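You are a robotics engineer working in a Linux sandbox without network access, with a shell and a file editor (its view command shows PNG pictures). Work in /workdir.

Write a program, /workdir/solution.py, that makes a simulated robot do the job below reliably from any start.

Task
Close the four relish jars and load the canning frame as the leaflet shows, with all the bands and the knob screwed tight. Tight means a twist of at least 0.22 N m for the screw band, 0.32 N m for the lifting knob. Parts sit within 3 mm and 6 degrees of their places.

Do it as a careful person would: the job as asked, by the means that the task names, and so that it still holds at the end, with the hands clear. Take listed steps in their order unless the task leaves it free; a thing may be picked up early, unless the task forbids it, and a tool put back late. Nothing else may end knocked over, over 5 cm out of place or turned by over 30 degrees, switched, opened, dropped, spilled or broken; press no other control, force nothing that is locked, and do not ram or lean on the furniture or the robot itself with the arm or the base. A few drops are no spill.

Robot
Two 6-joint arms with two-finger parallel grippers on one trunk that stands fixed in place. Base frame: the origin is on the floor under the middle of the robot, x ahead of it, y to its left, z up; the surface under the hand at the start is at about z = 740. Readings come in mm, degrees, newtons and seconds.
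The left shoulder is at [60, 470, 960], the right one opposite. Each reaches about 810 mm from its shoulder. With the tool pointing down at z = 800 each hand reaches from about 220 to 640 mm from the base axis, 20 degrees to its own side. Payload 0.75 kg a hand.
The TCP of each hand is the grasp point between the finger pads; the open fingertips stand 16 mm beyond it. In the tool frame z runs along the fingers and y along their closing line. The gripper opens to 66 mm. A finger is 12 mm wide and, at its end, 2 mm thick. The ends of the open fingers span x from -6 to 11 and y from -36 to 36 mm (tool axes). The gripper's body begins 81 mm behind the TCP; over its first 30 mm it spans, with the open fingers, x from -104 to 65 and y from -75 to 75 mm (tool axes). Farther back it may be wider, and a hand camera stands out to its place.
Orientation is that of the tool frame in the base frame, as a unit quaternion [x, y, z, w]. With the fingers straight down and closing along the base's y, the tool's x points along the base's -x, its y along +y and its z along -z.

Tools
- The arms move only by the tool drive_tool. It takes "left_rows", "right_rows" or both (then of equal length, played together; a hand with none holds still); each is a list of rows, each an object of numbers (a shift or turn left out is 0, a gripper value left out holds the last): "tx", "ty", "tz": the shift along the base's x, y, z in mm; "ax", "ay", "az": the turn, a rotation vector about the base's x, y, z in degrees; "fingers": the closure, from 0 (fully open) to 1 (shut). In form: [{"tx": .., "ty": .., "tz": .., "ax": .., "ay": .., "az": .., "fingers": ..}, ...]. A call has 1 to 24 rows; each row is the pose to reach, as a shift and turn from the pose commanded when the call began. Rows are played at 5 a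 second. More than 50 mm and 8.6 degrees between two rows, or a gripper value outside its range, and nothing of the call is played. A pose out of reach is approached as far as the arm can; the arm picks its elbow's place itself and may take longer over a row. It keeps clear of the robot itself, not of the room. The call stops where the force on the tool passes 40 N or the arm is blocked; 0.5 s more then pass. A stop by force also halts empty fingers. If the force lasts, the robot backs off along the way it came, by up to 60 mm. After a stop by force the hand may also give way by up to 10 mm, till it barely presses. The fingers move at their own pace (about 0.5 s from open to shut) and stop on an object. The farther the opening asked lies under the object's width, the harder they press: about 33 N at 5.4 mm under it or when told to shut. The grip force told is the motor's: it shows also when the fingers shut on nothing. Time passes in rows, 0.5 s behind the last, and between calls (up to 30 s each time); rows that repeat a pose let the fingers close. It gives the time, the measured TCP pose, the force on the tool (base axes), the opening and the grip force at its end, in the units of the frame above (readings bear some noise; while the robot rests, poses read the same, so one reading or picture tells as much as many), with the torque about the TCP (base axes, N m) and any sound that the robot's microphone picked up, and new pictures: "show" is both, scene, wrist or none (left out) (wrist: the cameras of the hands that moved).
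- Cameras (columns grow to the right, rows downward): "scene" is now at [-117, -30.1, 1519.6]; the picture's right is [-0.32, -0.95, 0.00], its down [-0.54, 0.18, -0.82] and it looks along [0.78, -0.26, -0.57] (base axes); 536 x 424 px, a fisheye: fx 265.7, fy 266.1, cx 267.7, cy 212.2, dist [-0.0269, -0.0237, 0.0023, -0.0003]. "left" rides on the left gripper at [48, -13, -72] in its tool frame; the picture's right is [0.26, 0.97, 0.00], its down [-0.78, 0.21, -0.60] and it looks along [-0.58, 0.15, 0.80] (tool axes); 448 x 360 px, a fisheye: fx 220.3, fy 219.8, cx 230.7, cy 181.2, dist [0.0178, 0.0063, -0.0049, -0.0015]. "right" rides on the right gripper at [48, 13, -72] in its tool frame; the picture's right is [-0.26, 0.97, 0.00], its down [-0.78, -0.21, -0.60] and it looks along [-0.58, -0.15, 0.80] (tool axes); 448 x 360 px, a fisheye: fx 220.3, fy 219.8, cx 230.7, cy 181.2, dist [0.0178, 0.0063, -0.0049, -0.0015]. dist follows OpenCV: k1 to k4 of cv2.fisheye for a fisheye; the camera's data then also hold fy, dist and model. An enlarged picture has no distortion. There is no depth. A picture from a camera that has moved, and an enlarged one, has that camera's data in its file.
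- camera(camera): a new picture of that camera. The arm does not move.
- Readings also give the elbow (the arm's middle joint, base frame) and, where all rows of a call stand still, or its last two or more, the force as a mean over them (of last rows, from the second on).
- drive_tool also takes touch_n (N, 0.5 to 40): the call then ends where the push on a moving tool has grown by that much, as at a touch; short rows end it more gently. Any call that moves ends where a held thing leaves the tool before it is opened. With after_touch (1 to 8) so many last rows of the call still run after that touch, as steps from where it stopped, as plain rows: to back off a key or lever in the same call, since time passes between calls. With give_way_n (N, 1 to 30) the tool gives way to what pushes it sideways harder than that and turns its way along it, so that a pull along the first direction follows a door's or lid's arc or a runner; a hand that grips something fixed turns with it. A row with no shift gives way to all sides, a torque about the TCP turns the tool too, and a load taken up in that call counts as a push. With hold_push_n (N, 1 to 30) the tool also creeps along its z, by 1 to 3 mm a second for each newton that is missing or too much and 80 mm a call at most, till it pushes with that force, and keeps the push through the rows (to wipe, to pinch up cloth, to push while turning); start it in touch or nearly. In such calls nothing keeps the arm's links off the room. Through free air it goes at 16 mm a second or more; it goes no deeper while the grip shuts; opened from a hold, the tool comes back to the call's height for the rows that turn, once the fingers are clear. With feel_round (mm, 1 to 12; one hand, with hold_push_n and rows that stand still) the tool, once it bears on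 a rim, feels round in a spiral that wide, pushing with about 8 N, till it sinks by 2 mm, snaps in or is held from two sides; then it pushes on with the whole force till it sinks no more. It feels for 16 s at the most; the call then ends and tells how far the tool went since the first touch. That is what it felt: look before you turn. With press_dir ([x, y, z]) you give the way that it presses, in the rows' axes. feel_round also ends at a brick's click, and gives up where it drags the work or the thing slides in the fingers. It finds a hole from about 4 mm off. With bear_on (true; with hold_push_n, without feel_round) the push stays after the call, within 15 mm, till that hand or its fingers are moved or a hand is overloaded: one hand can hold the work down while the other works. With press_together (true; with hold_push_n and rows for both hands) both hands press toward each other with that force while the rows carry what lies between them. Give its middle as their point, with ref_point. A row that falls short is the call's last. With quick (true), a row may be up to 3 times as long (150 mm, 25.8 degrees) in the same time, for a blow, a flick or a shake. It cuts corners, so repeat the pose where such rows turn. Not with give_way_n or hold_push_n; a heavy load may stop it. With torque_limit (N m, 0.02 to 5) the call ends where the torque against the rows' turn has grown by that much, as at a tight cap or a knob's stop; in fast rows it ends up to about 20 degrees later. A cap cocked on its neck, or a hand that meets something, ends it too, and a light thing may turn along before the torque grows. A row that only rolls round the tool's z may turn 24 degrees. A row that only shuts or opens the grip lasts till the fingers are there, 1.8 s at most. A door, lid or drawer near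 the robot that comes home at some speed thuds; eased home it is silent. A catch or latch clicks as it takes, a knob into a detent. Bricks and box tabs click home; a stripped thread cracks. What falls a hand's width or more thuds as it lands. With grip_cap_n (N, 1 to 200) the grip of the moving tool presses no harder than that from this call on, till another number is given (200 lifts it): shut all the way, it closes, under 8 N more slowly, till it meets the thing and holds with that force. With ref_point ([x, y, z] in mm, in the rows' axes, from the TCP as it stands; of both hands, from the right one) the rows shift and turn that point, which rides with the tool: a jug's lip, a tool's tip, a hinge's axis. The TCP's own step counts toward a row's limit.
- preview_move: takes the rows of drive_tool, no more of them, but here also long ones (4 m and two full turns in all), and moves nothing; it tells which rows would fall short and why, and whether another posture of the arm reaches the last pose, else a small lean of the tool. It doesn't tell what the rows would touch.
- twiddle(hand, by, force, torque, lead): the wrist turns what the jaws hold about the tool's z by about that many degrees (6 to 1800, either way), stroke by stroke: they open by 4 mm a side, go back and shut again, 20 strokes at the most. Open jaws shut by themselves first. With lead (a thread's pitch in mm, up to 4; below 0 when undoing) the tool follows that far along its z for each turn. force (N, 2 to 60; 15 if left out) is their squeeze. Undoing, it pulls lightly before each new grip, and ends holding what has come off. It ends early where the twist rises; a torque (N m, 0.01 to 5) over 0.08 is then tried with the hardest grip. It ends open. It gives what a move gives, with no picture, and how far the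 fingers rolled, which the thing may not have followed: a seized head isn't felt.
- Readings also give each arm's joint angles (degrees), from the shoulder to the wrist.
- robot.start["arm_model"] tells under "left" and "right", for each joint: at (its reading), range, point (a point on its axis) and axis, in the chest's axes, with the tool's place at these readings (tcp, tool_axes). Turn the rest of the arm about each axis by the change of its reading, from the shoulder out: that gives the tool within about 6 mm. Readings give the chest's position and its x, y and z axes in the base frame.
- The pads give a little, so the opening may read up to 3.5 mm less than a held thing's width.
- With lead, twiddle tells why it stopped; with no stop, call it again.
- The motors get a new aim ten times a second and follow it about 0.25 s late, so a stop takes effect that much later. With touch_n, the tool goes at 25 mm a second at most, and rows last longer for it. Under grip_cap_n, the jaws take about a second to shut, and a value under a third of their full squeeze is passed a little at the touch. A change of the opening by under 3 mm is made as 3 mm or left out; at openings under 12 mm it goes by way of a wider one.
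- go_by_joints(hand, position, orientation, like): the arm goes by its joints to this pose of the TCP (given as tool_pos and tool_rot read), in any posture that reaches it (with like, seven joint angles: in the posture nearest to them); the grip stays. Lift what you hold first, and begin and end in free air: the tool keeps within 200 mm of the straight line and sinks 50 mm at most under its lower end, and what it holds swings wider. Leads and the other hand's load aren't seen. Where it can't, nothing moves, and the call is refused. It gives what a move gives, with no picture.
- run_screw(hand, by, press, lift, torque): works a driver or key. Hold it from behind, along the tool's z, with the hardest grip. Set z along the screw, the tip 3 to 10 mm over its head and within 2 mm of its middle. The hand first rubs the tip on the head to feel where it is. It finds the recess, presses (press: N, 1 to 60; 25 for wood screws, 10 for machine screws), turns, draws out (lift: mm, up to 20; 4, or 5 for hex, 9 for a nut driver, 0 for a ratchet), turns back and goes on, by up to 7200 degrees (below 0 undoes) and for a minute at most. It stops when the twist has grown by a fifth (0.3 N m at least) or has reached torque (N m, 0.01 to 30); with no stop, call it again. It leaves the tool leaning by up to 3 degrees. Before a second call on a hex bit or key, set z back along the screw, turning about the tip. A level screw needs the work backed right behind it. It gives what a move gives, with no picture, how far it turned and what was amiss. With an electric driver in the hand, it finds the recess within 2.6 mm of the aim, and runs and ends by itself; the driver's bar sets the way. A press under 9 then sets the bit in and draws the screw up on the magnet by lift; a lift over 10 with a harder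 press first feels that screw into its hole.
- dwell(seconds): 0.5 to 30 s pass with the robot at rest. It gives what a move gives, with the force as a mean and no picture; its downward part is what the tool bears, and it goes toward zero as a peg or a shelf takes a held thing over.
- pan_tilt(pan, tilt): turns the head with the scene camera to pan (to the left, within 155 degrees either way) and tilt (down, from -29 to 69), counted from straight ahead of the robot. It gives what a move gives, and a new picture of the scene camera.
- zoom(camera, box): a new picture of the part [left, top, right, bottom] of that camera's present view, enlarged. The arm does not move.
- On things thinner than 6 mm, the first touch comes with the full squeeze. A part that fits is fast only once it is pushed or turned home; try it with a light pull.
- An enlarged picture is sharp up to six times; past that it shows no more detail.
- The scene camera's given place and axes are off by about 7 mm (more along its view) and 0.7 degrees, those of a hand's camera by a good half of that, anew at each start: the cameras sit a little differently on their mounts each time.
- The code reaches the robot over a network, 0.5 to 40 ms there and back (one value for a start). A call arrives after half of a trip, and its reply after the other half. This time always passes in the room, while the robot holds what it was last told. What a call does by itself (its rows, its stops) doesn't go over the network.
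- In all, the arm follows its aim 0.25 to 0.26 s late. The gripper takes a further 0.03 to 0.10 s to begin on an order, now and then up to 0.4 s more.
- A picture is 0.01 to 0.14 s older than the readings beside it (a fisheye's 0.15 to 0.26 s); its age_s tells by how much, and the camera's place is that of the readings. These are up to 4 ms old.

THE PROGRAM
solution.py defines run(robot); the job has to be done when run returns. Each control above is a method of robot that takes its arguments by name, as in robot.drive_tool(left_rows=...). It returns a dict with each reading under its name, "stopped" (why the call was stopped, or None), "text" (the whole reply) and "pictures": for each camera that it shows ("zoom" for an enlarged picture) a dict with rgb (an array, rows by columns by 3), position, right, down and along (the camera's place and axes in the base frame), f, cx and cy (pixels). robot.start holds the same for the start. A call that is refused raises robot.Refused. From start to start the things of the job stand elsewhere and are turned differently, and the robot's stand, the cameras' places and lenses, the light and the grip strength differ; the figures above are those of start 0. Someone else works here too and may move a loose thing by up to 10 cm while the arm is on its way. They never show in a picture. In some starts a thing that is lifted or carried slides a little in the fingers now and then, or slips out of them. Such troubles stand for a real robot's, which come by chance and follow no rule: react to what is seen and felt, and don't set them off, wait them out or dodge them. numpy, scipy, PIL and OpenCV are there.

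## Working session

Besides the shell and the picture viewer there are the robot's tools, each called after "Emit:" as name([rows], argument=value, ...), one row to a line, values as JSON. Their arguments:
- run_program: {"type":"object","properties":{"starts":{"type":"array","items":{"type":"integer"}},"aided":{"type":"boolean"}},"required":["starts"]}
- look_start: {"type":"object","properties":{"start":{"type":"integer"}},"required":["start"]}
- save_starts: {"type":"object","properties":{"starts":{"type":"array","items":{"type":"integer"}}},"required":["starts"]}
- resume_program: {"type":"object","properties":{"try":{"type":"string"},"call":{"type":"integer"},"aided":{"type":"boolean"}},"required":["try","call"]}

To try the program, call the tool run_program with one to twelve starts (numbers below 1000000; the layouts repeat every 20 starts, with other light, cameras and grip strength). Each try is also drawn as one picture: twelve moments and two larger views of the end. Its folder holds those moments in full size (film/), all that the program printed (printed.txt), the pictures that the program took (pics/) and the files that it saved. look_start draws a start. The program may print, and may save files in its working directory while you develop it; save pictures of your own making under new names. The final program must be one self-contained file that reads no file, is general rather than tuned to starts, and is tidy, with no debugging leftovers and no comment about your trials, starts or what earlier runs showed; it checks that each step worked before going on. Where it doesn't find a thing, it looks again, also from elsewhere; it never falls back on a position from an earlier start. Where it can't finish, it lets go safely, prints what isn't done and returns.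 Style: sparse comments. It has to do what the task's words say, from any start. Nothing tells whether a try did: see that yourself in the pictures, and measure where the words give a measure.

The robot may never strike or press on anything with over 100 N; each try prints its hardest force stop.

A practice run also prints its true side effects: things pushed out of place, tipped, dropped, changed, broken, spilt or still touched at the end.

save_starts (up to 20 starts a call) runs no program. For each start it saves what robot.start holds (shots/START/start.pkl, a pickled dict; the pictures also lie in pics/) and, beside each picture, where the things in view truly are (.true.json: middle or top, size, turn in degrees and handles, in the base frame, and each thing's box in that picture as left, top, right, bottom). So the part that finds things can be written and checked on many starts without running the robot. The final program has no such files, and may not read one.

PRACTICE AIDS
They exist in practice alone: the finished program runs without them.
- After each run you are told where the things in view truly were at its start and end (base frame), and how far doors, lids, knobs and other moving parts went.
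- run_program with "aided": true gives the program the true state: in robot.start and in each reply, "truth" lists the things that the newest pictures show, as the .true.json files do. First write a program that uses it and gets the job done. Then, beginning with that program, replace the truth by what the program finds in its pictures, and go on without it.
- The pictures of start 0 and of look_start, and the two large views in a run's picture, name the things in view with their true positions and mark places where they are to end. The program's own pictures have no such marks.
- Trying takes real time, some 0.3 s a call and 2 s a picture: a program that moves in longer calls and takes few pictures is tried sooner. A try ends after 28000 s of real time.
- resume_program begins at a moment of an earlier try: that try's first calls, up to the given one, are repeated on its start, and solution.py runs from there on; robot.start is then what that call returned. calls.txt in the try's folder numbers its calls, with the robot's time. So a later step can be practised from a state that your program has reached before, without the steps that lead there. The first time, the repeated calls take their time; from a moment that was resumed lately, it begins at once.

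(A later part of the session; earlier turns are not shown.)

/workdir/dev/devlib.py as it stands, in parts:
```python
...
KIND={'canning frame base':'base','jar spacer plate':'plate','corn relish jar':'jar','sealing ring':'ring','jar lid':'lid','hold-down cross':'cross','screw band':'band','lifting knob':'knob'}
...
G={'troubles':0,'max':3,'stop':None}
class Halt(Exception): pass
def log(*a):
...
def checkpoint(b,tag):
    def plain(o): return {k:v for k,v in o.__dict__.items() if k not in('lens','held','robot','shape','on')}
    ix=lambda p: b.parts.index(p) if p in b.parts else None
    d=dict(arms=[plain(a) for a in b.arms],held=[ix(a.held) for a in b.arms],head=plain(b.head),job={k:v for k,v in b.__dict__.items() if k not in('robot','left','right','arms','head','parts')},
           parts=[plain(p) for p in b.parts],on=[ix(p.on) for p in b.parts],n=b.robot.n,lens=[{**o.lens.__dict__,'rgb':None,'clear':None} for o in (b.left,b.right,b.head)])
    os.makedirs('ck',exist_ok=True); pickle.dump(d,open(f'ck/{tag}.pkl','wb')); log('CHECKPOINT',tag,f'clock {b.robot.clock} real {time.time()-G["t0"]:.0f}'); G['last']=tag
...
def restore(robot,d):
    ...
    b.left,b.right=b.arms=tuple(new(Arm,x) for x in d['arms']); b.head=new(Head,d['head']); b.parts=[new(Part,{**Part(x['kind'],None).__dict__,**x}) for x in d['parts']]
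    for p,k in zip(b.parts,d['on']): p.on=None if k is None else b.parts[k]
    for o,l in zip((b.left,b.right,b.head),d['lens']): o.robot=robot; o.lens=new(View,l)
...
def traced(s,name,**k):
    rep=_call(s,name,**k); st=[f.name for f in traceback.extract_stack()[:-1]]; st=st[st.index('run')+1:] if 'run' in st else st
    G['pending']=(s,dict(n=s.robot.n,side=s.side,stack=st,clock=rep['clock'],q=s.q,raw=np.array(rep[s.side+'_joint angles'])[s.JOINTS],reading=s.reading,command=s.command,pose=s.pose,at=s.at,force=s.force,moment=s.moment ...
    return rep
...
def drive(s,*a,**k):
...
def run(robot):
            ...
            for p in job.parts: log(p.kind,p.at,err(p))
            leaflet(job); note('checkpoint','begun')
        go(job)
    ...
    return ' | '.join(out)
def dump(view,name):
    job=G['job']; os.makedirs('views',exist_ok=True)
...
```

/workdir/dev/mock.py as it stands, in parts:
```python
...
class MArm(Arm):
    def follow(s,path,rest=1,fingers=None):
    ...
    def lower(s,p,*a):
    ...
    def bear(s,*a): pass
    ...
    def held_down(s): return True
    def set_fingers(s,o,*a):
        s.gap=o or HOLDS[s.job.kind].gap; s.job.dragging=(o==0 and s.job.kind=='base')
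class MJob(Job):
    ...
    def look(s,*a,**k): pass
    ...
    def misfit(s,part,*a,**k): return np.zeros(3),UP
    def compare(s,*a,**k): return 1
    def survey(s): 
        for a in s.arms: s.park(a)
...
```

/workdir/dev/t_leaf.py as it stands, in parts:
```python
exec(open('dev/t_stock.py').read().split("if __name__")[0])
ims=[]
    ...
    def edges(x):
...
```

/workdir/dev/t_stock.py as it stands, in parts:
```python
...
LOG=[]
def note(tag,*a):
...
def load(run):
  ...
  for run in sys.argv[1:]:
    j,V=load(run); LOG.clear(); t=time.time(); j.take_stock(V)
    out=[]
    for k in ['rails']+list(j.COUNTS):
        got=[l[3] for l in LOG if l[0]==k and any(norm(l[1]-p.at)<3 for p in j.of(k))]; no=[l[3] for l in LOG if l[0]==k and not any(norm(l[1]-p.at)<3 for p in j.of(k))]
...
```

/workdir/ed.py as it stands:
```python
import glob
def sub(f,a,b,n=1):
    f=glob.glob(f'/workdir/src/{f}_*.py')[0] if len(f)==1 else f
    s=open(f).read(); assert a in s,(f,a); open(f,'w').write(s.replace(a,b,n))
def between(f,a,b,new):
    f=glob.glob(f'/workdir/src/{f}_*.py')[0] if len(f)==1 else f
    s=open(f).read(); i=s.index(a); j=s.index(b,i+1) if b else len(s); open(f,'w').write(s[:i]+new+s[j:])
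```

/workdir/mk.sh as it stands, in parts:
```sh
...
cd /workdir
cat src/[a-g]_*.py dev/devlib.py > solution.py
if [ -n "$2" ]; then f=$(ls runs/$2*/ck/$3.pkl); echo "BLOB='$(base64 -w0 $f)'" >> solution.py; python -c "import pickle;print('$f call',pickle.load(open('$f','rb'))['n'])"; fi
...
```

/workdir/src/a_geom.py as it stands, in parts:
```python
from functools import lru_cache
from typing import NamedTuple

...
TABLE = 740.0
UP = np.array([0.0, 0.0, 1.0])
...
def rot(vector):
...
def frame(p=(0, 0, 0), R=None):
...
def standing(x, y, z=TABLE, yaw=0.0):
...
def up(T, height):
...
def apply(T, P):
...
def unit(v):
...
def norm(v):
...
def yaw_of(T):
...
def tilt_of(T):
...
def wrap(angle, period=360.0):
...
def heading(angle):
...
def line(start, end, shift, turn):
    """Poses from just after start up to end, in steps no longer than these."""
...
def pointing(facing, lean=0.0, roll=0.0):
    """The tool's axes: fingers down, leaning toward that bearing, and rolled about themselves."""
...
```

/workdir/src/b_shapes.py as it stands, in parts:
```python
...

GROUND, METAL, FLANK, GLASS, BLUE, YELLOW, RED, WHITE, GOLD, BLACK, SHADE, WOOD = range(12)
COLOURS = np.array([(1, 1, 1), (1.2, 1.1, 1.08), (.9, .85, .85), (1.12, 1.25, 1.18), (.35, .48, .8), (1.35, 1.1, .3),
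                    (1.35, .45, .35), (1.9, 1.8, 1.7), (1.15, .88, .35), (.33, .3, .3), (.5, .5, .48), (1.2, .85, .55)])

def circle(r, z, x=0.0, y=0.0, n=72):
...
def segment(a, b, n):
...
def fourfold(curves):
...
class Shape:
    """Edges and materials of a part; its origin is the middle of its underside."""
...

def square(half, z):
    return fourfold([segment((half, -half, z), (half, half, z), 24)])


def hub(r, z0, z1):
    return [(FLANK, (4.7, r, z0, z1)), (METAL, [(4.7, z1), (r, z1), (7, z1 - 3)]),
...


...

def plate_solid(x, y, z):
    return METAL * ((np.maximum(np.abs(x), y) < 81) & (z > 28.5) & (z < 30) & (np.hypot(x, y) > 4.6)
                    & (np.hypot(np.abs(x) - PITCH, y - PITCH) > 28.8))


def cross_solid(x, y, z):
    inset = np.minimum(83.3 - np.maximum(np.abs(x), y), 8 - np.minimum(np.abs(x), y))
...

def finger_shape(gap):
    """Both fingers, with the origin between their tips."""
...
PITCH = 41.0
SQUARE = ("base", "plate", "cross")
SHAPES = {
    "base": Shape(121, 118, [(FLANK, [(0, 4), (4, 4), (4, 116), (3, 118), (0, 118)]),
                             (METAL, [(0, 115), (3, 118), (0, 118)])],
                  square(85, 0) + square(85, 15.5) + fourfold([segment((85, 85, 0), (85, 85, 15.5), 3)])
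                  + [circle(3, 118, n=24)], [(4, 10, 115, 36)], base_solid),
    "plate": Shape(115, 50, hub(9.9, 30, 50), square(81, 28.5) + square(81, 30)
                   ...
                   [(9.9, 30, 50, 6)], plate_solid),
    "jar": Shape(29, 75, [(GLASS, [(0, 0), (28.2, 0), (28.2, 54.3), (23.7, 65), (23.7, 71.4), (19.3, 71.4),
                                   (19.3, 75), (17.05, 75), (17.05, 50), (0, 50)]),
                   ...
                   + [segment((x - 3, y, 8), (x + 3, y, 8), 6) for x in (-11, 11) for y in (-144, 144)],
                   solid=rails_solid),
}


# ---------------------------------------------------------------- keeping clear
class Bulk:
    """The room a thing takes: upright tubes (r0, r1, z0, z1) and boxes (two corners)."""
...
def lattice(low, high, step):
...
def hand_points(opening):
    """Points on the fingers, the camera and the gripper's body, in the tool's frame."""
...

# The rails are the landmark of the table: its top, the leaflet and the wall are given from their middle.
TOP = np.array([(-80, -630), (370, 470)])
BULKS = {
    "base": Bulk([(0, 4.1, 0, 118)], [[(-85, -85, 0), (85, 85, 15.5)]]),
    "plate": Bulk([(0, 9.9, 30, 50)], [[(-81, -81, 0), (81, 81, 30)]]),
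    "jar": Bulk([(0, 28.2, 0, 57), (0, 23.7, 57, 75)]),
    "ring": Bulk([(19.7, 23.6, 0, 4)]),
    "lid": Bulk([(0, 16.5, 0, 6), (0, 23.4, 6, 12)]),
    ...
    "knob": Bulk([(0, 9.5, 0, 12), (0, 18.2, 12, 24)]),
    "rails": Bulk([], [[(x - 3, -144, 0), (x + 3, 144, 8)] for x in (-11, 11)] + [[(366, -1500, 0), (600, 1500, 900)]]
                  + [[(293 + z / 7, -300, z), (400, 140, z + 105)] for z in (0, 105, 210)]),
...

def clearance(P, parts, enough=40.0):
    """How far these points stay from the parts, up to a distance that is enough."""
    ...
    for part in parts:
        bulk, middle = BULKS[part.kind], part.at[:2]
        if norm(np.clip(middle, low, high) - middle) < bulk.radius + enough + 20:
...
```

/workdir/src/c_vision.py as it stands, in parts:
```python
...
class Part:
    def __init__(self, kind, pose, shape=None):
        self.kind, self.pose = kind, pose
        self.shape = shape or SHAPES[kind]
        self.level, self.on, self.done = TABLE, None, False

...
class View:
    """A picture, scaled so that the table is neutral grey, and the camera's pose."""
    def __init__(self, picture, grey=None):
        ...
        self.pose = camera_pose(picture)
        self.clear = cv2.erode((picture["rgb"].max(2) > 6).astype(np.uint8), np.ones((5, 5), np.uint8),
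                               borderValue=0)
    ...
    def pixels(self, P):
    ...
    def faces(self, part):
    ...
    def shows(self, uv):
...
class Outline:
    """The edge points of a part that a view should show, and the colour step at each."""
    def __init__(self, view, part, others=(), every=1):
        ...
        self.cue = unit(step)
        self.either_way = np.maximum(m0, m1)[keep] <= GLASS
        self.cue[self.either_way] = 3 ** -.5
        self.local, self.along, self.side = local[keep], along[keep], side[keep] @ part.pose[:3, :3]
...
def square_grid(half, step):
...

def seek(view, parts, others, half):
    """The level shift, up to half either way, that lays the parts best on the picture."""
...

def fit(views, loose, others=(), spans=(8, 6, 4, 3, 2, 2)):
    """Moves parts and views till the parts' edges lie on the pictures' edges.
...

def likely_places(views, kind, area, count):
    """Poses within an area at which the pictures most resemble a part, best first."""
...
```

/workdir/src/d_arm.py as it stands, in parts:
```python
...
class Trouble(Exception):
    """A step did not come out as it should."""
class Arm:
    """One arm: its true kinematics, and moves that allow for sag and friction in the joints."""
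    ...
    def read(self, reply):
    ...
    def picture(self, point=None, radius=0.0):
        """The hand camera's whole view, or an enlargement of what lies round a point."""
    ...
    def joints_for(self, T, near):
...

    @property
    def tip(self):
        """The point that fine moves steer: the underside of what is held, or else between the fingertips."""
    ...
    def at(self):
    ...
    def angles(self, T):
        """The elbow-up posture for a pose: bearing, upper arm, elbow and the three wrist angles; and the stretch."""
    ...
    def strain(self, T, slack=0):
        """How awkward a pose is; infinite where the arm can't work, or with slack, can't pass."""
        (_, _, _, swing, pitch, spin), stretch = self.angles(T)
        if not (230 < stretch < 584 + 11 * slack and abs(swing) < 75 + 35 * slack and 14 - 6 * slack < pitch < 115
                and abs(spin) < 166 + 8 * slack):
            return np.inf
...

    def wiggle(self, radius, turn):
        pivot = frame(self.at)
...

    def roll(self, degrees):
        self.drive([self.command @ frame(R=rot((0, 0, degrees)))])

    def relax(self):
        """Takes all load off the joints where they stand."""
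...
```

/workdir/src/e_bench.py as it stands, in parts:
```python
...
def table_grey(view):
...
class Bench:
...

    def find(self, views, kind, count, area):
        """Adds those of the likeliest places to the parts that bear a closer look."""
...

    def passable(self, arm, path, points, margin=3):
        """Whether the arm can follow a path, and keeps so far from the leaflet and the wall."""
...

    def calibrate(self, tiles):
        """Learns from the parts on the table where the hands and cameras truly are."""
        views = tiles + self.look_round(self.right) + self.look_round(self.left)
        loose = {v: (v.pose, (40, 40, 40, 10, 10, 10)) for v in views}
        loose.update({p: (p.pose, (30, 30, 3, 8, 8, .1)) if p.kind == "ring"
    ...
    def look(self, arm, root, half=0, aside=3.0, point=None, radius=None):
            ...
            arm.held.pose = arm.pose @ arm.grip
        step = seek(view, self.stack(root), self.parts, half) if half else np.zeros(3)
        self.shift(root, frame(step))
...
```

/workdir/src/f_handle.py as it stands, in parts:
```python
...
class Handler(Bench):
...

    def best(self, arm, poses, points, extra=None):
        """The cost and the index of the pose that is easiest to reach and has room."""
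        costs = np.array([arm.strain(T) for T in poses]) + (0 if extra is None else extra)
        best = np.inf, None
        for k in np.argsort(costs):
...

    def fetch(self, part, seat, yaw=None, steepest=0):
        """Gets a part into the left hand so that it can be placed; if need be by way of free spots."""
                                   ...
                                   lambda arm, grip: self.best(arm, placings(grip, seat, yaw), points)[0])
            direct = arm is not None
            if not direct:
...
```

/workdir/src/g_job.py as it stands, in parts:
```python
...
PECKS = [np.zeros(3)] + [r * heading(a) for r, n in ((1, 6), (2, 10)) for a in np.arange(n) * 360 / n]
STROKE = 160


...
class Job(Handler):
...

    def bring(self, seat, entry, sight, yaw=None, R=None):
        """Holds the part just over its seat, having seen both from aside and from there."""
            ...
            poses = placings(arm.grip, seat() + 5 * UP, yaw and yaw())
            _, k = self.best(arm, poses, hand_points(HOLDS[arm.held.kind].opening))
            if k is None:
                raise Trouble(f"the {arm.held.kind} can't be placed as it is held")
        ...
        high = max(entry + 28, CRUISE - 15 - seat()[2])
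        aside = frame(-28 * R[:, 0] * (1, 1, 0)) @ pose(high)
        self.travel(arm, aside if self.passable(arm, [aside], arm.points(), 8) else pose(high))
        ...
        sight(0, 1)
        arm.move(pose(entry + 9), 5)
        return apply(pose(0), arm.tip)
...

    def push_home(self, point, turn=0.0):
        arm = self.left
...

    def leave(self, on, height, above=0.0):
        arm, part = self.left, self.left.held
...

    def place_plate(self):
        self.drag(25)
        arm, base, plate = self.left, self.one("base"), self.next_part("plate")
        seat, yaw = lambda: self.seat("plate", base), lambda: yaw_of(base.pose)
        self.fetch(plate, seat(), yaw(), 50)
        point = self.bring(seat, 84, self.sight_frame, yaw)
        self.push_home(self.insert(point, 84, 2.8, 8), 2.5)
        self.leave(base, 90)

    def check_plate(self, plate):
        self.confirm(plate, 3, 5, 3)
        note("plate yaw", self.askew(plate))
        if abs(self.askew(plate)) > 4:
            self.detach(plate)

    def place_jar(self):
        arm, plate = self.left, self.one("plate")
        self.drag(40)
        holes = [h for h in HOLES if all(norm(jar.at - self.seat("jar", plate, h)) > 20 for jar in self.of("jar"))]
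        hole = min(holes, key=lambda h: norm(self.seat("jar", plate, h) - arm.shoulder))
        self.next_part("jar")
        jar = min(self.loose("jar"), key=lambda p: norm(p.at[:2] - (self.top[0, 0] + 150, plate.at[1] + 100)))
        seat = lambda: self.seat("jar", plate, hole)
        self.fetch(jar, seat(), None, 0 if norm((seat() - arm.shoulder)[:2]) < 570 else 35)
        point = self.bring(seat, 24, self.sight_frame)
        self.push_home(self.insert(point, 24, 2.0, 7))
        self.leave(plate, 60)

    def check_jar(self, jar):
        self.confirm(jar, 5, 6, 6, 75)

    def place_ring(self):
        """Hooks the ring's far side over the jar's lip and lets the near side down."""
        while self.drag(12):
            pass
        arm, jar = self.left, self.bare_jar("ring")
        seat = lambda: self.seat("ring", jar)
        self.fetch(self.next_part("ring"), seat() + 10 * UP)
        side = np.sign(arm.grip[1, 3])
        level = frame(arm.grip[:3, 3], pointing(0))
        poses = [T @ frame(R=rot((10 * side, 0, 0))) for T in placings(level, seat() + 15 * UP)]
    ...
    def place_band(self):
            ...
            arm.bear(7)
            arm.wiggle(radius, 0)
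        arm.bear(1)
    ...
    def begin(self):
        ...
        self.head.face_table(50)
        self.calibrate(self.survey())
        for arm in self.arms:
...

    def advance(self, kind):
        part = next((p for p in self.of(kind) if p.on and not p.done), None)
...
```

View /workdir/tmp/a.png

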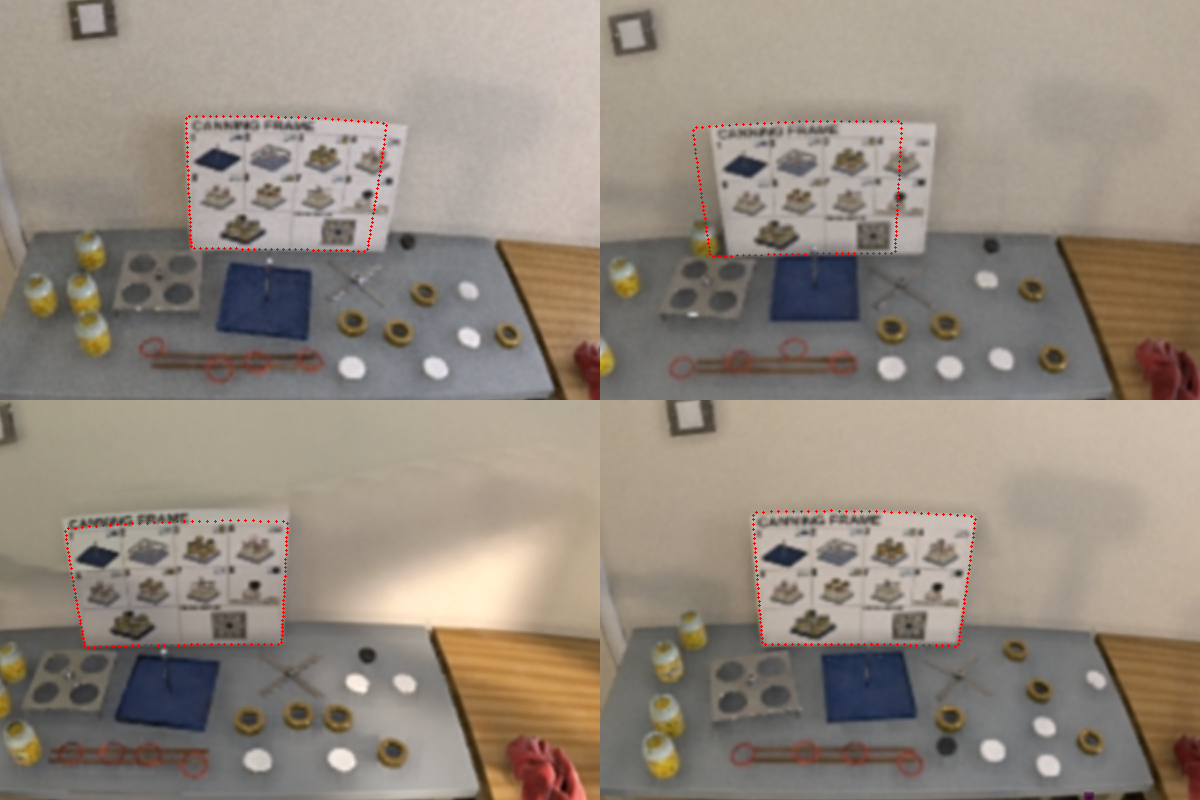

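```bash
cd /workdir
python - <<'E'
from ed import *
# shapes
sub('b','GROUND, METAL, FLANK, GLASS, BLUE, YELLOW, RED, WHITE, GOLD, BLACK, SHADE, WOOD = range(12)','GROUND, METAL, FLANK, GLASS, BLUE, YELLOW, RED, WHITE, GOLD, BLACK, SHADE, WOOD, MIRROR = range(13)')
sub('b','(.5, .5, .48), (1.2, .85, .55)])','(.5, .5, .48), (1.2, .85, .55),\n                    (.6, .6, .6)])')
between('b','def square(half, z)','def hub(','''def square(half, z, n=24):
    return fourfold([segment((half, -half, z), (half, half, z), n)])


''')
between('b','def plate_solid','def cross_solid','''def plate_solid(x, y, z):
    inset = np.minimum(81 - np.maximum(np.abs(x), y), np.hypot(np.abs(x) - PITCH, y - PITCH) - 28.8)
    return np.where(inset < 30 - z, FLANK, METAL) * ((inset > 0) & (z > 28) & (z < 30) & (np.hypot(x, y) > 4.6))


''')
sub('b','def finger_shape','''def leaflet_solid(x, y, z):
    return WHITE * ((np.abs(x - z / 6 - 2) < 2) & (y < 214) & (z > 0) & (z < 300))


def finger_shape''')
between('b','    "base": Shape(','    "jar": Shape(','''    "base": Shape(121, 118, [(MIRROR, [(0, 4), (4, 4), (4, 116), (3, 118), (0, 118)]),
                             (METAL, [(0, 115), (3, 118), (0, 118)])],
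                  square(85, 0, 40) + square(85, 15.5, 40) + fourfold([segment((85, 85, 0), (85, 85, 15.5), 3)])
                  + [circle(3, 118, n=12)], [(4, 50, 115, 14)], base_solid),
    "plate": Shape(115, 50, hub(9.9, 30, 50), square(81, 28) + square(81, 30)
                   + [circle(r, 49.7, n=30) for r in (4.7, 9.8)]
                   + fourfold([circle(28.8, z, PITCH, PITCH, 36) for z in (28, 30)]),
                   [(9.9, 30, 50, 6)], plate_solid),
''')
sub('b','''                   solid=rails_solid),
''','''                   solid=rails_solid),
    "leaflet": Shape(215, 60, [], [segment((0, -214, 0), (0, 214, 0), 30)]
                     + [segment((0, y, 0), (10, y, 60), 20) for y in (-214, 214)], solid=leaflet_solid),
''')
between('b','    "rails": Bulk(','def clearance','''    "rails": furniture(-400, 220),
}


''')
sub('b','''# The rails are the landmark of the table: its top, the leaflet and the wall are given from their middle.
''','''def furniture(right, left):
    """The rails, the wall, and the leaflet that leans on it between these two edges."""
    return Bulk([], [[(x - 3, -144, 0), (x + 3, 144, 8)] for x in (-11, 11)] + [[(366, -1500, 0), (600, 1500, 900)]]
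                + [[(294 + z / 6.5, right, z), (400, left, z + 52)] for z in range(0, 300, 50)])


# The rails are the landmark of the table: its top, the leaflet and the wall are given from their middle.
''')
sub('b','bulk, middle = BULKS[part.kind], part.at[:2]','bulk, middle = part.bulk, part.at[:2]')
# vision
sub('c','''        self.shape = shape or SHAPES[kind]
''','''        self.shape, self.bulk = shape or SHAPES[kind], BULKS.get(kind)
''')
between('c','        self.clear = cv2.erode','    @property\n    def eye','''        blank = np.pad(picture["rgb"].max(2) <= 6, 1, constant_values=True).astype(np.uint8)
        patches = cv2.connectedComponents(blank)[1]
        self.clear = cv2.erode(np.uint8(patches != patches[0, 0]), np.ones((5, 5), np.uint8))[1:-1, 1:-1].copy()

''')
sub('c','''        self.either_way = np.maximum(m0, m1)[keep] <= GLASS
''','''        self.either_way = np.isin(np.maximum(m0, m1)[keep], (METAL, FLANK, GLASS, MIRROR))
''')
between('c','def seek(','def fit(','''def seek(views, parts, others, half):
    """The level shift, up to half either way, that lays the parts best on the pictures."""
    outlines = [o for o in (Outline(v, p, others) for v in views for p in parts if v.faces(p)) if len(o) > 8]
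    if not outlines:
        return np.zeros(3)
    step = max(1.0, half / 14)
    shifts = square_grid(half, step)
    width = max(1.5, step * views[0].focal[0] / norm(parts[0].at - views[0].eye))
    scores = np.average([o.scores(shifts, width) for o in outlines], 0, [len(o) for o in outlines])
    return shifts[np.argmax(scores - .07 * np.linalg.norm(shifts, axis=1) / half)]


''')
between('c','def likely_places',None,'''def likely_places(views, kind, area):
    """Poses within an area at which the pictures most resemble a part, best first."""
    radius = SHAPES[kind].radius
    step, half = (2.0, 60) if radius < 50 else (4.0, 112)
    yaws = np.arange(-45, 45, 6) if kind in SQUARE else [0]
    shifts, found = square_grid(half, step), []
    for middle in lattice(*(np.c_[area + [[half], [-half]], [TABLE + 5 * (kind == "ring")] * 2]), 2 * half):
        view = min(views, key=lambda v: norm(v.pixels(middle) / v.size - .5))
        width = max(1.5, .8 * step * view.focal[0] / norm(middle - view.eye))
        for yaw in yaws:
            outline = Outline(view, Part(kind, standing(*middle, yaw)), every=4 if kind in SQUARE else 2)
            if len(outline) > 15:
                scores = outline.scores(shifts, width).astype(np.float32)
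                peaks = scores == cv2.dilate(scores.reshape(int(len(shifts) ** .5), -1), np.ones((7, 7))).ravel()
                found += [(scores[k], (*(middle + shifts[k]), yaw)) for k in np.argsort(-scores * peaks)[:8]]
    return (standing(*place) for _, place in sorted(found, reverse=True))
''')
sub('e','seek(view, self.stack','seek([view], self.stack'); sub('g','seek(view, self.stack','seek([view], self.stack')
between('e','    def find(self','    def survey(','''    def vacant(self, part):
        """Whether a part could stand where it is thought to."""
        points = apply(part.pose, part.bulk.points)
        return all(clearance(points, [p], 0) > (-12 if p.kind == "rails" else -6)
                   and (p.kind == "rails" or norm(p.at - part.at) > 14) for p in self.parts)

    def find(self, views, kind, count, area):
        """Adds those of the likeliest places to the parts that bear a closer look."""
        tried = []
        for pose in likely_places(views, kind, area):
            part = Part(kind, pose)
            if all(norm(part.at - other) > 14 for other in tried) and self.vacant(part):
                tried.append(part.at)
                if self.measure(views, part, 10) > .55 and self.vacant(part):
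                    self.parts.append(part)
                    count, tried = count - 1, tried[:-1]
                if count == 0 or len(tried) > 6:
                    return

    def find_frame(self, views):
        base = self.one("base")
        for pose in [base.pose] + list(islice(likely_places(views, "base", self.top), 6)):
            turn = wrap(yaw_of(pose) - yaw_of(base.pose), 90)
            motion = standing(*pose[:3, 3], yaw_of(base.pose) + turn) @ inv(base.pose)
            self.shift(base, motion)
            if self.measure(views, base, 10) > .5:
                return
            self.shift(base, inv(motion))

    def find_leaflet(self, views):
        rails = self.one("rails")
        leaflet = Part("leaflet", rails.pose @ frame((298, -90, 0)))
        leaflet.pose = frame(seek(views, [leaflet], self.parts, 90)) @ leaflet.pose
        if self.measure(views, leaflet, 10) > .5:
            middle = apply(inv(rails.pose), leaflet.at)[1]
            rails.bulk = furniture(middle - 219, middle + 219)

    def take_stock(self, views, kinds=COUNTS):
        """Confirms the parts that are still where they were, and searches for the others."""
        if not self.of("rails"):
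            self.find(views, "rails", 1, np.array([(250, -150), (560, 350)]))
        self.find_leaflet(views)
        for part in [p for p in self.parts if p.kind != "rails" and not p.on]:
            if any(v.faces(part) for v in views) and self.measure(views, part, 6) < .5:
                if len(self.stack(part)) > 1:
                    self.find_frame(views)
                else:
                    self.parts.remove(part)
        for kind in kinds:
            if len(self.of(kind)) < self.COUNTS[kind]:
                self.find(views, kind, self.COUNTS[kind] - len(self.of(kind)), self.top)
        note("stock", [len(self.of(kind)) for kind in self.COUNTS])

''')
between('e','    def survey(','    def passable','''    def survey(self, kinds=COUNTS):
        for arm in self.arms:
            self.park(arm)
        tiles = self.head.tiles()
        self.take_stock(tiles, kinds)
        return tiles

''')
sub('e','''    def calibrate(self, tiles):
        """Learns from the parts on the table where the hands and cameras truly are."""
        views = tiles + self.look_round(self.right) + self.look_round(self.left)
''','''    def calibrate(self, views):
        """Learns from the parts on the table where the hands and cameras truly are."""
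''')
sub('a','from typing','from itertools import islice\nfrom typing')
between('g','        self.calibrate(self.survey())','    def advance','''        tiles = self.survey(("jar", "band", "knob", "ring", "lid"))
        self.calibrate(tiles)
        self.take_stock(tiles)
        self.calibrate(tiles + self.look_round(self.right) + self.look_round(self.left))
        self.survey()
        for arm in self.arms:
            self.feel_table(arm)

''')
sub('dev/t_stock.py','j.take_stock(V)\n','''j.take_stock(V,("jar","band","knob","ring","lid")); j.calibrate(V); LOG.clear(); j.take_stock(V)
    try: ref=pickle.load(open(run+'/ck/begun.pkl','rb'))['head']['errors']
    except OSError: ref=None
    print('   head',j.head.errors.round(1),ref if ref is None else ref.round(1),'leaflet',[(apply(inv(j.one('rails').pose),l[1])[:2].round(),l[3]) for l in LOG if l[0]=='leaflet'])
''')
sub('dev/t_stock.py',"['rails']+list","list")
E
export OMP_NUM_THREADS=1 OPENBLAS_NUM_THREADS=1; python dev/t_stock.py runs/063_start{0,1,10,11,14,15} > tmp/o1 & python dev/t_stock.py runs/063_start{18,19,3,5,7,8}; wait; cat tmp/o1
```

```text
   head [-8.8  2.1 20.6 -0.1 -0.1 -0. ] [-19.7  -3.4  17.   -0.5  -0.1   1. ] leaflet [(array([297., -65.]), 1.0)]
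063_start18 [80. 77. 71.] 35s base 0.67 jar 0.84 band 0.95 knob 0.99 ring 1.0 plate 0.88 lid 0.93 cross 0.82
   head [ 2.9  0.4  9.   0.   0.7 -0. ] [-1.8  3.5  3.8 -0.3  0.5  0.4] leaflet [(array([298., -76.]), 1.0)]
063_start19 [90. 90. 81.] 37s base 0.78 jar 0.91 band 0.97 knob 0.99 ring 1.0 plate 0.92 lid 0.88 cross 0.84
   head [-10.1  -2.6  15.5   0.5  -0.3  -0.2] [-8.  -6.3  9.6  0.3 -0.6 -0.2] leaflet [(array([ 299., -132.]), 0.99)]
063_start3 [112. 107.  98.] 36s base 0.66 jar 0.84 band 0.93 knob 1.0 ring 1.0 plate 0.92 lid 0.91 cross 0.8
   head [ 3.4 -1.7 -1.6  0.4  0.3 -0.1] [ 6.5  5.7 -5.7  0.2  0.2 -0. ] leaflet [(array([298., -79.]), 1.0)]
063_start5 [102.  95.  88.] 37s base 0.93 jar 0.91 band 0.96 knob 0.98 ring 1.0 plate 0.91 lid 0.91 cross 0.65
   head [-0.4 -3.  12.5  0.5  0.4 -0.1] [-10.2   6.2   9.1   0.3   0.4  -1. ] leaflet [(array([302., -94.]), 0.98)]
063_start7 [152. 143. 127.] 37s base 0.8 jar 0.8 band 0.98 knob 0.91 ring 1.0 plate 0.8 lid 0.84 cross 0.74
   head [-0.9  0.2 11.5  0.   0.3  0. ] [-9.  -3.3  8.4 -0.2  0.4  0.6] leaflet [(array([301., -57.]), 0.98)]
063_start8 [74. 79. 74.] 36s base 0.84 jar 0.83 band 0.96 knob 0.97 ring 1.0 plate 0.92 lid 0.84 cross 0.84
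   head [ 9.5 -2.7 -1.3  0.5  0.8 -0.2] None leaflet [(array([299., -81.]), 1.0)]
063_start0 [93. 90. 78.] 36s base 0.62 jar 0.88 band 0.94 knob 0.92 ring 1.0 plate 0.83 lid 0.95 cross 0.86
   head [-5.9  2.3 14.1 -0.2  0.   0.1] [ 0.7 -0.7  9.4 -0.4 -0.1  0.2] leaflet [(array([ 302., -114.]), 1.0)]
063_start1 [101.  99.  90.] 36s base 0.83 jar 0.91 band 0.97 knob 1.0 ring 1.0 plate 0.79 lid 0.88 cross 0.84
   head [-3.9 -1.4 23.   0.2  0.5 -0. ] [-9.2 -0.4 17.2  0.   0.2  0.4] leaflet [(array([301., -65.]), 0.98)]
063_start10 [106. 104.  97.] 36s base 0.94 jar 0.91 band 0.96 knob 0.97 ring 0.97 plate 0.91 lid 0.9 cross 0.74
   head [-6.6 -1.8 12.1  0.4 -0.3 -0.1] [-6.  -2.3  6.3  0.1 -0.5 -0.2] leaflet [(array([ 301., -126.]), 1.0)]
063_start11 [78. 75. 67.] 36s base 0.76 jar 0.87 band 0.91 knob 1.0 ring 1.0 plate 0.92 lid 0.83 cross 0.84
   head [-2.8 -0.3  9.8  0.2  0.  -0. ] [-4.5  8.9  6.2 -0.   0.  -0.3] leaflet [(array([298., -76.]), 1.0)]
063_start14 [78. 78. 70.] 37s base 0.82 jar 0.9 band 0.94 knob 0.94 ring 1.0 plate 0.82 lid 0.84 cross 0.85
   head [ 2.1  0.5  3.6 -0.1  0.4  0. ] [ 7.3  0.2 -0.8 -0.3  0.2  0.1] leaflet [(array([298., -96.]), 0.94)]
063_start15 [95. 96. 93.] 36s base 0.82 jar 0.91 band 0.95 knob 0.99 ring 1.0 plate 0.92 lid 0.97 cross 0.79
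```

```bash
cd /workdir; cat > tmp/t.py <<'E'
exec(open('dev/t_stock.py').read().split("if __name__")[0])
class R: pass
r=R(); r.start=pickle.load(open('shots/1/start.pkl','rb'))
for side in('left','right'):
    a=Arm(r,side)
    for T in(frame((500,200*a.sign,850),pointing(-20*a.sign,20,100)),frame((500,300*a.sign,900),pointing(10*a.sign,10,-60))):
        q=a.q
        for X in line(a.pose,T,50,10): q=a.joints_for(X,q)
        print(side,a.angles(T),q)
for f in sorted(glob.glob('runs/063*/ck/begun.pkl')):
    d=pickle.load(open(f,'rb')); print(d['arms'][0]['errors'][:6].round(1),d['arms'][1]['errors'][:6].round(1),d['arms'][0]['errors'][6:12].round(1))
E
python tmp/t.py
```

```text
left (array([-33.26,  39.48,  82.3 ,   7.17,  38.93,  81.92]), 456.1754662684138) [ 33.27  28.26  93.57  -7.26  38.88 -81.89]
left (array([-23.43,  33.11,  80.28,   6.45,  58.4 , -96.42]), 463.13137225629293) [23.41 21.89 91.54 -6.39 58.35 96.33]
right (array([ 33.28,  39.5 ,  82.27,  -7.18,  38.95, 118.1 ]), 456.2835716995841) [ 33.27  28.3   93.52  -7.13  38.88 118.01]
right (array([ 23.46,  33.12,  80.26,  -6.45,  58.41, -23.55]), 463.2073836449129) [ 23.45  21.94  91.48  -6.48  58.42 -23.58]
[-0.9  0.4 -0.7  2.4 -1.2 -1.9] [ 0.2  0.2 -0.8 -0.3 -1.8  1.5] [-0.9  4.   2.1  1.2  0.9 -3.1]
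[-0.9  0.3 -0.5  1.   0.9 -0.8] [-0.9  0.2 -1.1  5.3 -1.4  0. ] [ 1.1  4.6  0.1  2.3 -1.8 -7.6]
[-1.3 -0.3  0.2  3.7  0.3 -0.6] [-1.3 -0.2 -0.2  3.7  1.6 -2.8] [-0.8  4.3 -2.1  3.4  3.2 -3.8]
[ 0.6  0.7 -1.1 -2.  -0.5 -1.3] [-0.7  0.4 -0.9  0.9  0.6 -1.8] [ 0.1 -1.1  0.9  1.1  1.9 -2.4]
[-0.3  0.1  0.   0.7 -1.3  1. ] [-1.4 -0.2 -0.1  3.6 -0.7  1.3] [-1.1  3.6  1.   7.  -3.  -5.1]
[-1.  -0.4  0.3  0.7  4.1 -4.7] [ 0.3 -0.2 -0.   0.9  0.9 -4.4] [ 4.1  2.3 -0.5 -0.8  2.9  1.3]
[-0.4  0.2 -0.2 -0.   0.3 -0.6] [-0.8  0.4 -1.   3.4 -0.3  0.5] [ 2.4  1.7  0.   0.1  2.5 -3.5]
[-1.3  0.2 -0.7  2.9  0.8 -4.9] [ 0.2  0.3 -0.8  1.2 -0.9  1.5] [-1.5  6.4 -0.9  3.1  2.2 -0.2]
[ 2.1  0.4 -0.6 -5.9 -0.8  0.5] [-0.8  0.2 -0.7  2.  -0.3 -2.2] [-0.1  0.1  1.3  4.6  1.9 -2.9]
[ 0.2  0.1 -0.2  0.6 -1.2  0.5] [-1.3  0.2 -1.   2.8  3.2 -2. ] [-0.4  3.2  0.5  0.  -3.1 -0.2]
[ 0.   0.6 -1.1 -2.   2.9 -4.4] [ 0.3  0.  -0.2  0.3 -0.8  1.6] [ 1.3  0.8  0.1  1.6 -4.1  2.5]
```

```bash
cd /workdir; python - <<'E'
import cv2,numpy as np,glob
L=[('14',89),('14',130),('15',125),('15',158),('18',152),('18',184),('8',154),('1',131)]
ims=[cv2.resize(cv2.imread(glob.glob(f'runs/063_start{s}/dbg/{n:04d}*')[0]),(380,380)) for s,n in L]
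cv2.imwrite('tmp/a.png',np.vstack([np.hstack(ims[:4]),np.hstack(ims[4:])]))
E
```

```text
(no output)
```

View /workdir/tmp/a.png

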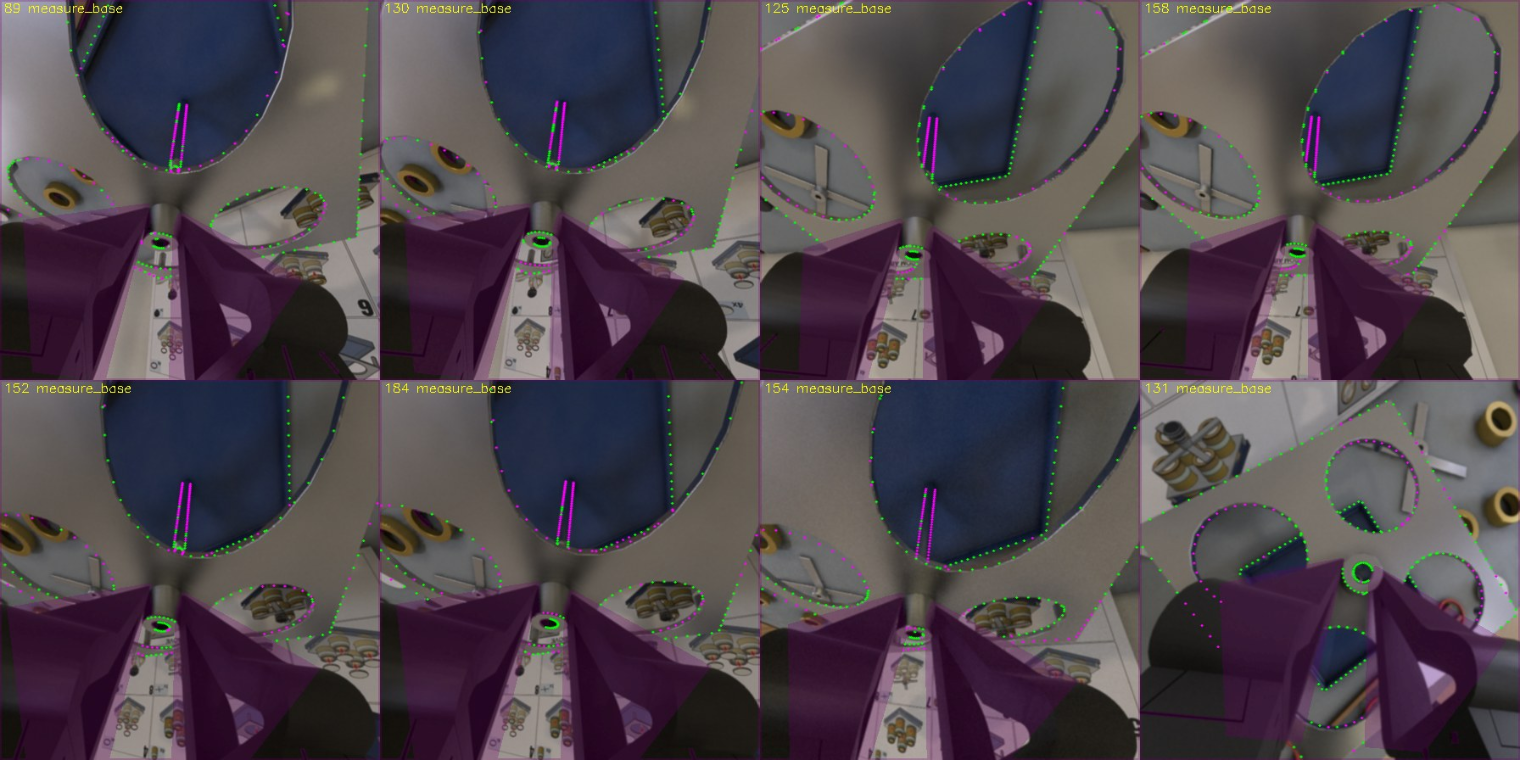

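```bash
cd /workdir; python - <<'E'
from ed import *
sub('b','[(4, 50, 115, 14)]','[(4, 30, 115, 14)]')
sub('d','''        if not (230 < stretch < 584 + 11 * slack and abs(swing) < 75 + 35 * slack and 14 - 6 * slack < pitch < 115
                and abs(spin) < 166 + 8 * slack):''','''        pitch, spin = pitch - self.errors[4], spin + self.sign * self.errors[5]
        if not (230 < stretch < 584 + 11 * slack and abs(swing) < 75 + 35 * slack and 14 - 6 * slack < pitch < 115
                and abs(spin) < 164 + 8 * slack):''')
sub('d','''    def roll(self, degrees):
        self.drive([self.command @ frame(R=rot((0, 0, degrees)))])

''','')
between('d','    def wiggle(','    def set_fingers','''    def wiggle(self, radius):
        self.drive([frame(radius * heading(a)) @ self.command for a in range(0, 720, 45)] + [self.command])

''')
sub('f','''    def best(self, arm, poses, points, extra=None):
        """The cost and the index of the pose that is easiest to reach and has room."""
        costs = np.array([arm.strain(T) for T in poses]) + (0 if extra is None else extra)
''','''    def best(self, arm, poses, points, extra=0.0, slack=0.0):
        """The cost and the index of the pose that is easiest to reach and has room."""
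        costs = np.array([arm.strain(T, slack) for T in poses]) + extra
''')
between('f','    def fetch(','            direct = arm','''    def fetch(self, part, seat, yaw=None, steepest=0, entry=0):
        """Gets a part into the left hand so that it can be placed; if need be by way of free spots."""

        def placing(arm, grip):
            poses = placings(grip, seat, yaw)
            too_high = [np.inf if arm.strain(up(T, entry), .2) == np.inf else 0 for T in poses]
            return self.best(arm, poses, hand_points(HOLDS[part.kind].opening), too_high)[0]

        for _ in range(4):
            arm, grasp = self.plan(part, [self.left], steepest, placing)
''')
sub('g','''            _, k = self.best(arm, poses, hand_points(HOLDS[arm.held.kind].opening))
''','''            _, k = self.best(arm, poses, hand_points(HOLDS[arm.held.kind].opening), slack=.5)
''')
between('g','        aside = frame(-28','        arm.move(pose(entry + 9), 5)','''        spots = [arm.drawn_in(frame(R @ aside * (1, 1, 0)) @ pose(high + rise)) for aside, rise in LOOKOUTS]
        spots = [T for T in spots if self.passable(arm, [T], arm.points(), 8)]
        self.sight_from(spots[:3], lambda: sight(14, 5))
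        arm.follow(arm.path(arm.pose, pose(high), 15) + arm.path(pose(high), pose(entry + 13), 12))
        with suppress(Trouble):
            sight(0, 1)
''')
sub('g','''    def bring(self''','''    def sight_from(self, poses, sight):
        """Looks from one pose after another, till what is sought shows."""
        trouble = Trouble("there is no place to look from")
        for T in poses:
            self.travel(self.left, T)
            try:
                return sight()
            except Trouble as unseen:
                trouble = unseen
        raise trouble

    def bring(self''')
sub('g','STROKE = 160\n','LOOKOUTS = [((-28, 0, 0), 0), ((-10, 40, 0), 20), ((-10, -40, 0), 20), ((0, 0, 0), 0), ((30, 0, 0), 20)]\nSTROKE = 160\n')
sub('a','from functools','from contextlib import suppress\nfrom functools')
between('g','    def push_home(','    def leave(','''    def push_home(self, point, within=3.5):
        arm = self.left
        for attempt in range(6):
            arm.lower(point - 5 * UP, 3, 3)
            note("home", arm.held.kind, arm.at - point, arm.force)
            if arm.at[2] < point[2] + within:
                return arm.bear(1)
            arm.bear(7)
            arm.wiggle(3 + attempt)
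        raise Trouble(f"the {arm.held.kind} does not go down")

''')
sub('g','arm.wiggle(radius, 0)','arm.wiggle(radius)')
between('g','    def place_plate(','    def place_jar(','''    def place_plate(self):
        arm, base, plate = self.left, self.one("base"), self.next_part("plate")
        if norm((plate.at - base.at)[:2]) > 150:
            self.drag(25)
        seat, yaw = lambda: self.seat("plate", base), lambda: yaw_of(base.pose)
        self.fetch(plate, seat(), yaw(), 50, 90)
        point = self.insert(self.bring(seat, 84, self.sight_frame, yaw), 84, 2.6, 9)
        self.push_home(point, 16)
        self.leave(base, 90, 9.5 * (arm.at[2] > point[2] + 6))

    def swivel(self, plate, turn):
        """Turns the plate about the post, by pushing on the wall of a hole with the shut fingers."""
        arm, points = self.left, hand_points(0)
        axes = [pointing(f, lean, roll) for lean in (0, 20, 35) for f in FACINGS[::2] for roll in (0, 180)]
        poses = [frame(apply(plate.pose, (*hole, 21)) - R @ (3, 0, 16), R) for hole in HOLES for R in axes]
        _, k = self.best(arm, poses, points[points[:, 2] < -12], [3 * norm(T[:2, 2]) for T in poses])
        if k is None:
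            raise Trouble("the frame is out of the left hand's reach")
        T, middle = poses[k], apply(poses[k], (3, 0, 16))
        way = np.sign(turn) * unit(np.cross(UP, middle - plate.at))
        tips = apply(T, points) - middle
        play = 28.8 - np.max(tips[tips[:, 2] < 10] @ way)
        self.travel(arm, up(T, 24), 0)
        arm.lower(apply(T, arm.tip), 4)
        arm.move(frame((play + abs(turn)) * way) @ T, 2)
        note("swivel", turn, play, (arm.at - apply(T, arm.tip)) @ way, arm.force)
        arm.move(T, 10)
        arm.move(up(T, 105), 15, fingers=0)

    def check_plate(self, plate):
        """A plate whose legs stand on the rim is turned till they drop in."""
        for attempt in range(5):
            off, _ = self.misfit(plate)
            turn = -self.askew(plate)
            note("plate yaw", -turn)
            if norm(off[:2]) > 3.5 or tilt_of(plate.pose) > 5 or abs(turn) > 7.5:
                break
            if off[2] < 4.5 and abs(turn) < 3:
                return self.attach(plate, plate.on)
            self.attach(plate, plate.on, 9.5)
            if attempt or not self.drag(25):
                self.swivel(plate, turn + np.copysign(3 + attempt, turn))
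        self.detach(plate)

''')
# devlib
sub('dev/devlib.py',"            leaflet(job); note('checkpoint','begun')","            log('leaflet',job.one('rails').bulk.boxes[-1][:,1]); note('checkpoint','begun')")
s=open('dev/devlib.py').read(); s=s[:s.index('def dump(view,name)')]
s+='''import zlib
_vinit=View.__init__
def vinit(s,picture,grey=None): _vinit(s,picture,grey); s.crc=zlib.crc32(np.ascontiguousarray(picture['rgb']).tobytes()); s.grey=grey
View.__init__=vinit
_fit=fit
def fit(views,loose,others=(),spans=(8,6,4,3,2,2)):
    if len(views)==1 and getattr(views[0],'q',None) is not None and all(isinstance(p,Part) and p.kind!='fingers' for p in loose):
        v=views[0]; P=list(loose)+[p for p in others if p not in loose]
        with open('fits.pkl','ab') as f: pickle.dump(dict(n=G['spy'].n,stack=[x.name for x in traceback.extract_stack()[-7:-1]],crc=v.crc,grey=v.grey,pose=v.pose,mask=zlib.compress(v.clear.tobytes()),spans=spans,
            parts=[(p.kind,p.pose,p.level,P.index(p.on) if p.on in P else None) for p in P],loose=list(loose.values()),held=P.index(v.owner.held) if v.owner.held in P else None,tool=v.owner.pose,gap=v.owner.gap,
            truth=[{k:t[k] for k in('name','centre','yaw','tilt')} for t in G['spy'].truth or [] if t['name'] in KIND]),f)
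    return _fit(views,loose,others,spans)
'''
s=s.replace("not in('lens','held','robot','shape','on')}","not in('lens','held','robot','shape','on','bulk')}").replace("parts=[plain(p) for p in b.parts],","parts=[plain(p) for p in b.parts],leaflet=[p.bulk.boxes[-1][:,1] for p in b.of('rails')],")
s=s.replace("    for p,k in zip(b.parts,d['on'])","    for e in d.get('leaflet',[]): b.one('rails').bulk=furniture(*e)\n    for p,k in zip(b.parts,d['on'])")
s=s.replace("text=rep['text'][:200]","text=rep['text'].split('\\n')[0][:0]+str(rep['stopped'] or rep['text'][-200:]).replace('\\n',' ')")
open('dev/devlib.py','w').write(s)
E
grep -n "def judge" -A3 dev/devlib.py | cut -c1-100; cat > dev/leafs.py <<'E'
exec(open('dev/t_stock.py').read().split("if __name__")[0])
import pickle
out={}
for n in range(20):
    s=pickle.load(open(f'shots/{n}/start.pkl','rb')); T=[]
    for f in glob.glob(f'shots/{n}/pics/*.true.json'):
        d=json.load(open(f)); d=d if isinstance(d,list) else d.get('things',d); T+=[t for t in d if t['name']=='sealing ring']
    m=np.mean(np.unique([t['centre'] for t in T],axis=0),0)
    v=View(s['pictures']['scene']); v.rgb/=table_grey(v); rails=Part('rails',standing(round((m[0]-425)/50)*50+425,m[1]-8))
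    sc=Outline(v,rails).scores(square_grid(40,2),1.5); rails.pose=frame(square_grid(40,2)[sc.argmax()])@rails.pose
    l=Part('leaflet',rails.pose@frame((298,-90,0))); G_=square_grid(90,2); G_=G_[abs(G_[:,0])<20]; sc=Outline(v,l).scores(G_,1.5); d=G_[sc.argmax()]
    out[n]=(rails.at[1]-m[1],d[1]-90); print(n,rails.at[:2].round(),round(rails.at[1]-m[1]),d[:2]+(298,-90),round(sc.max(),2))
pickle.dump(out,open('dev/leafs.pkl','wb'))
E
python dev/leafs.py
```

```text
94:def judge():
95-    T=G['spy'].truth or []; by=lambda k:[t for t in T if KIND.get(t['name'])==k]; c=lambda t:np.a
96-    for ref in ('base','plate'):
97-        if by(ref):
0 [435.  60.] 12 [304. -88.] 0.97
1 [425.   1.] 4 [294. -82.] 0.62
2 [429.  68.] 4 [308. -70.] 0.53
3 [419. 105.] -14 [ 282. -170.] 0.44
4 [425. 148.] 6 [294. -36.] 0.86
5 [439. 198.] 8 [296. -82.] 0.69
6 [379. 101.] 10 [292. -20.] 0.67
7 [437. 145.] -20 [ 302. -132.] 0.57
8 [441.   4.] -2 [304. -56.] 0.72
9 [431.  42.] -22 [ 294. -164.] 0.43
10 [435. 148.] -12 [298. -52.] 0.75
11 [317.  50.] 2 [ 296. -110.] 0.89
12 [331.  45.] -4 [ 286. -178.] 0.71
13 [393. 108.] 16 [300. -66.] 0.85
14 [335.  -6.] 8 [294. -76.] 0.86
15 [421. 107.] -6 [ 300. -162.] 0.58
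16 [371.  54.] -8 [ 288. -174.] 0.49
17 [431.  56.] 4 [ 296. -130.] 0.67
18 [421.  51.] 8 [288. -74.] 0.81
19 [391. 100.] -20 [296. -82.] 0.83
```

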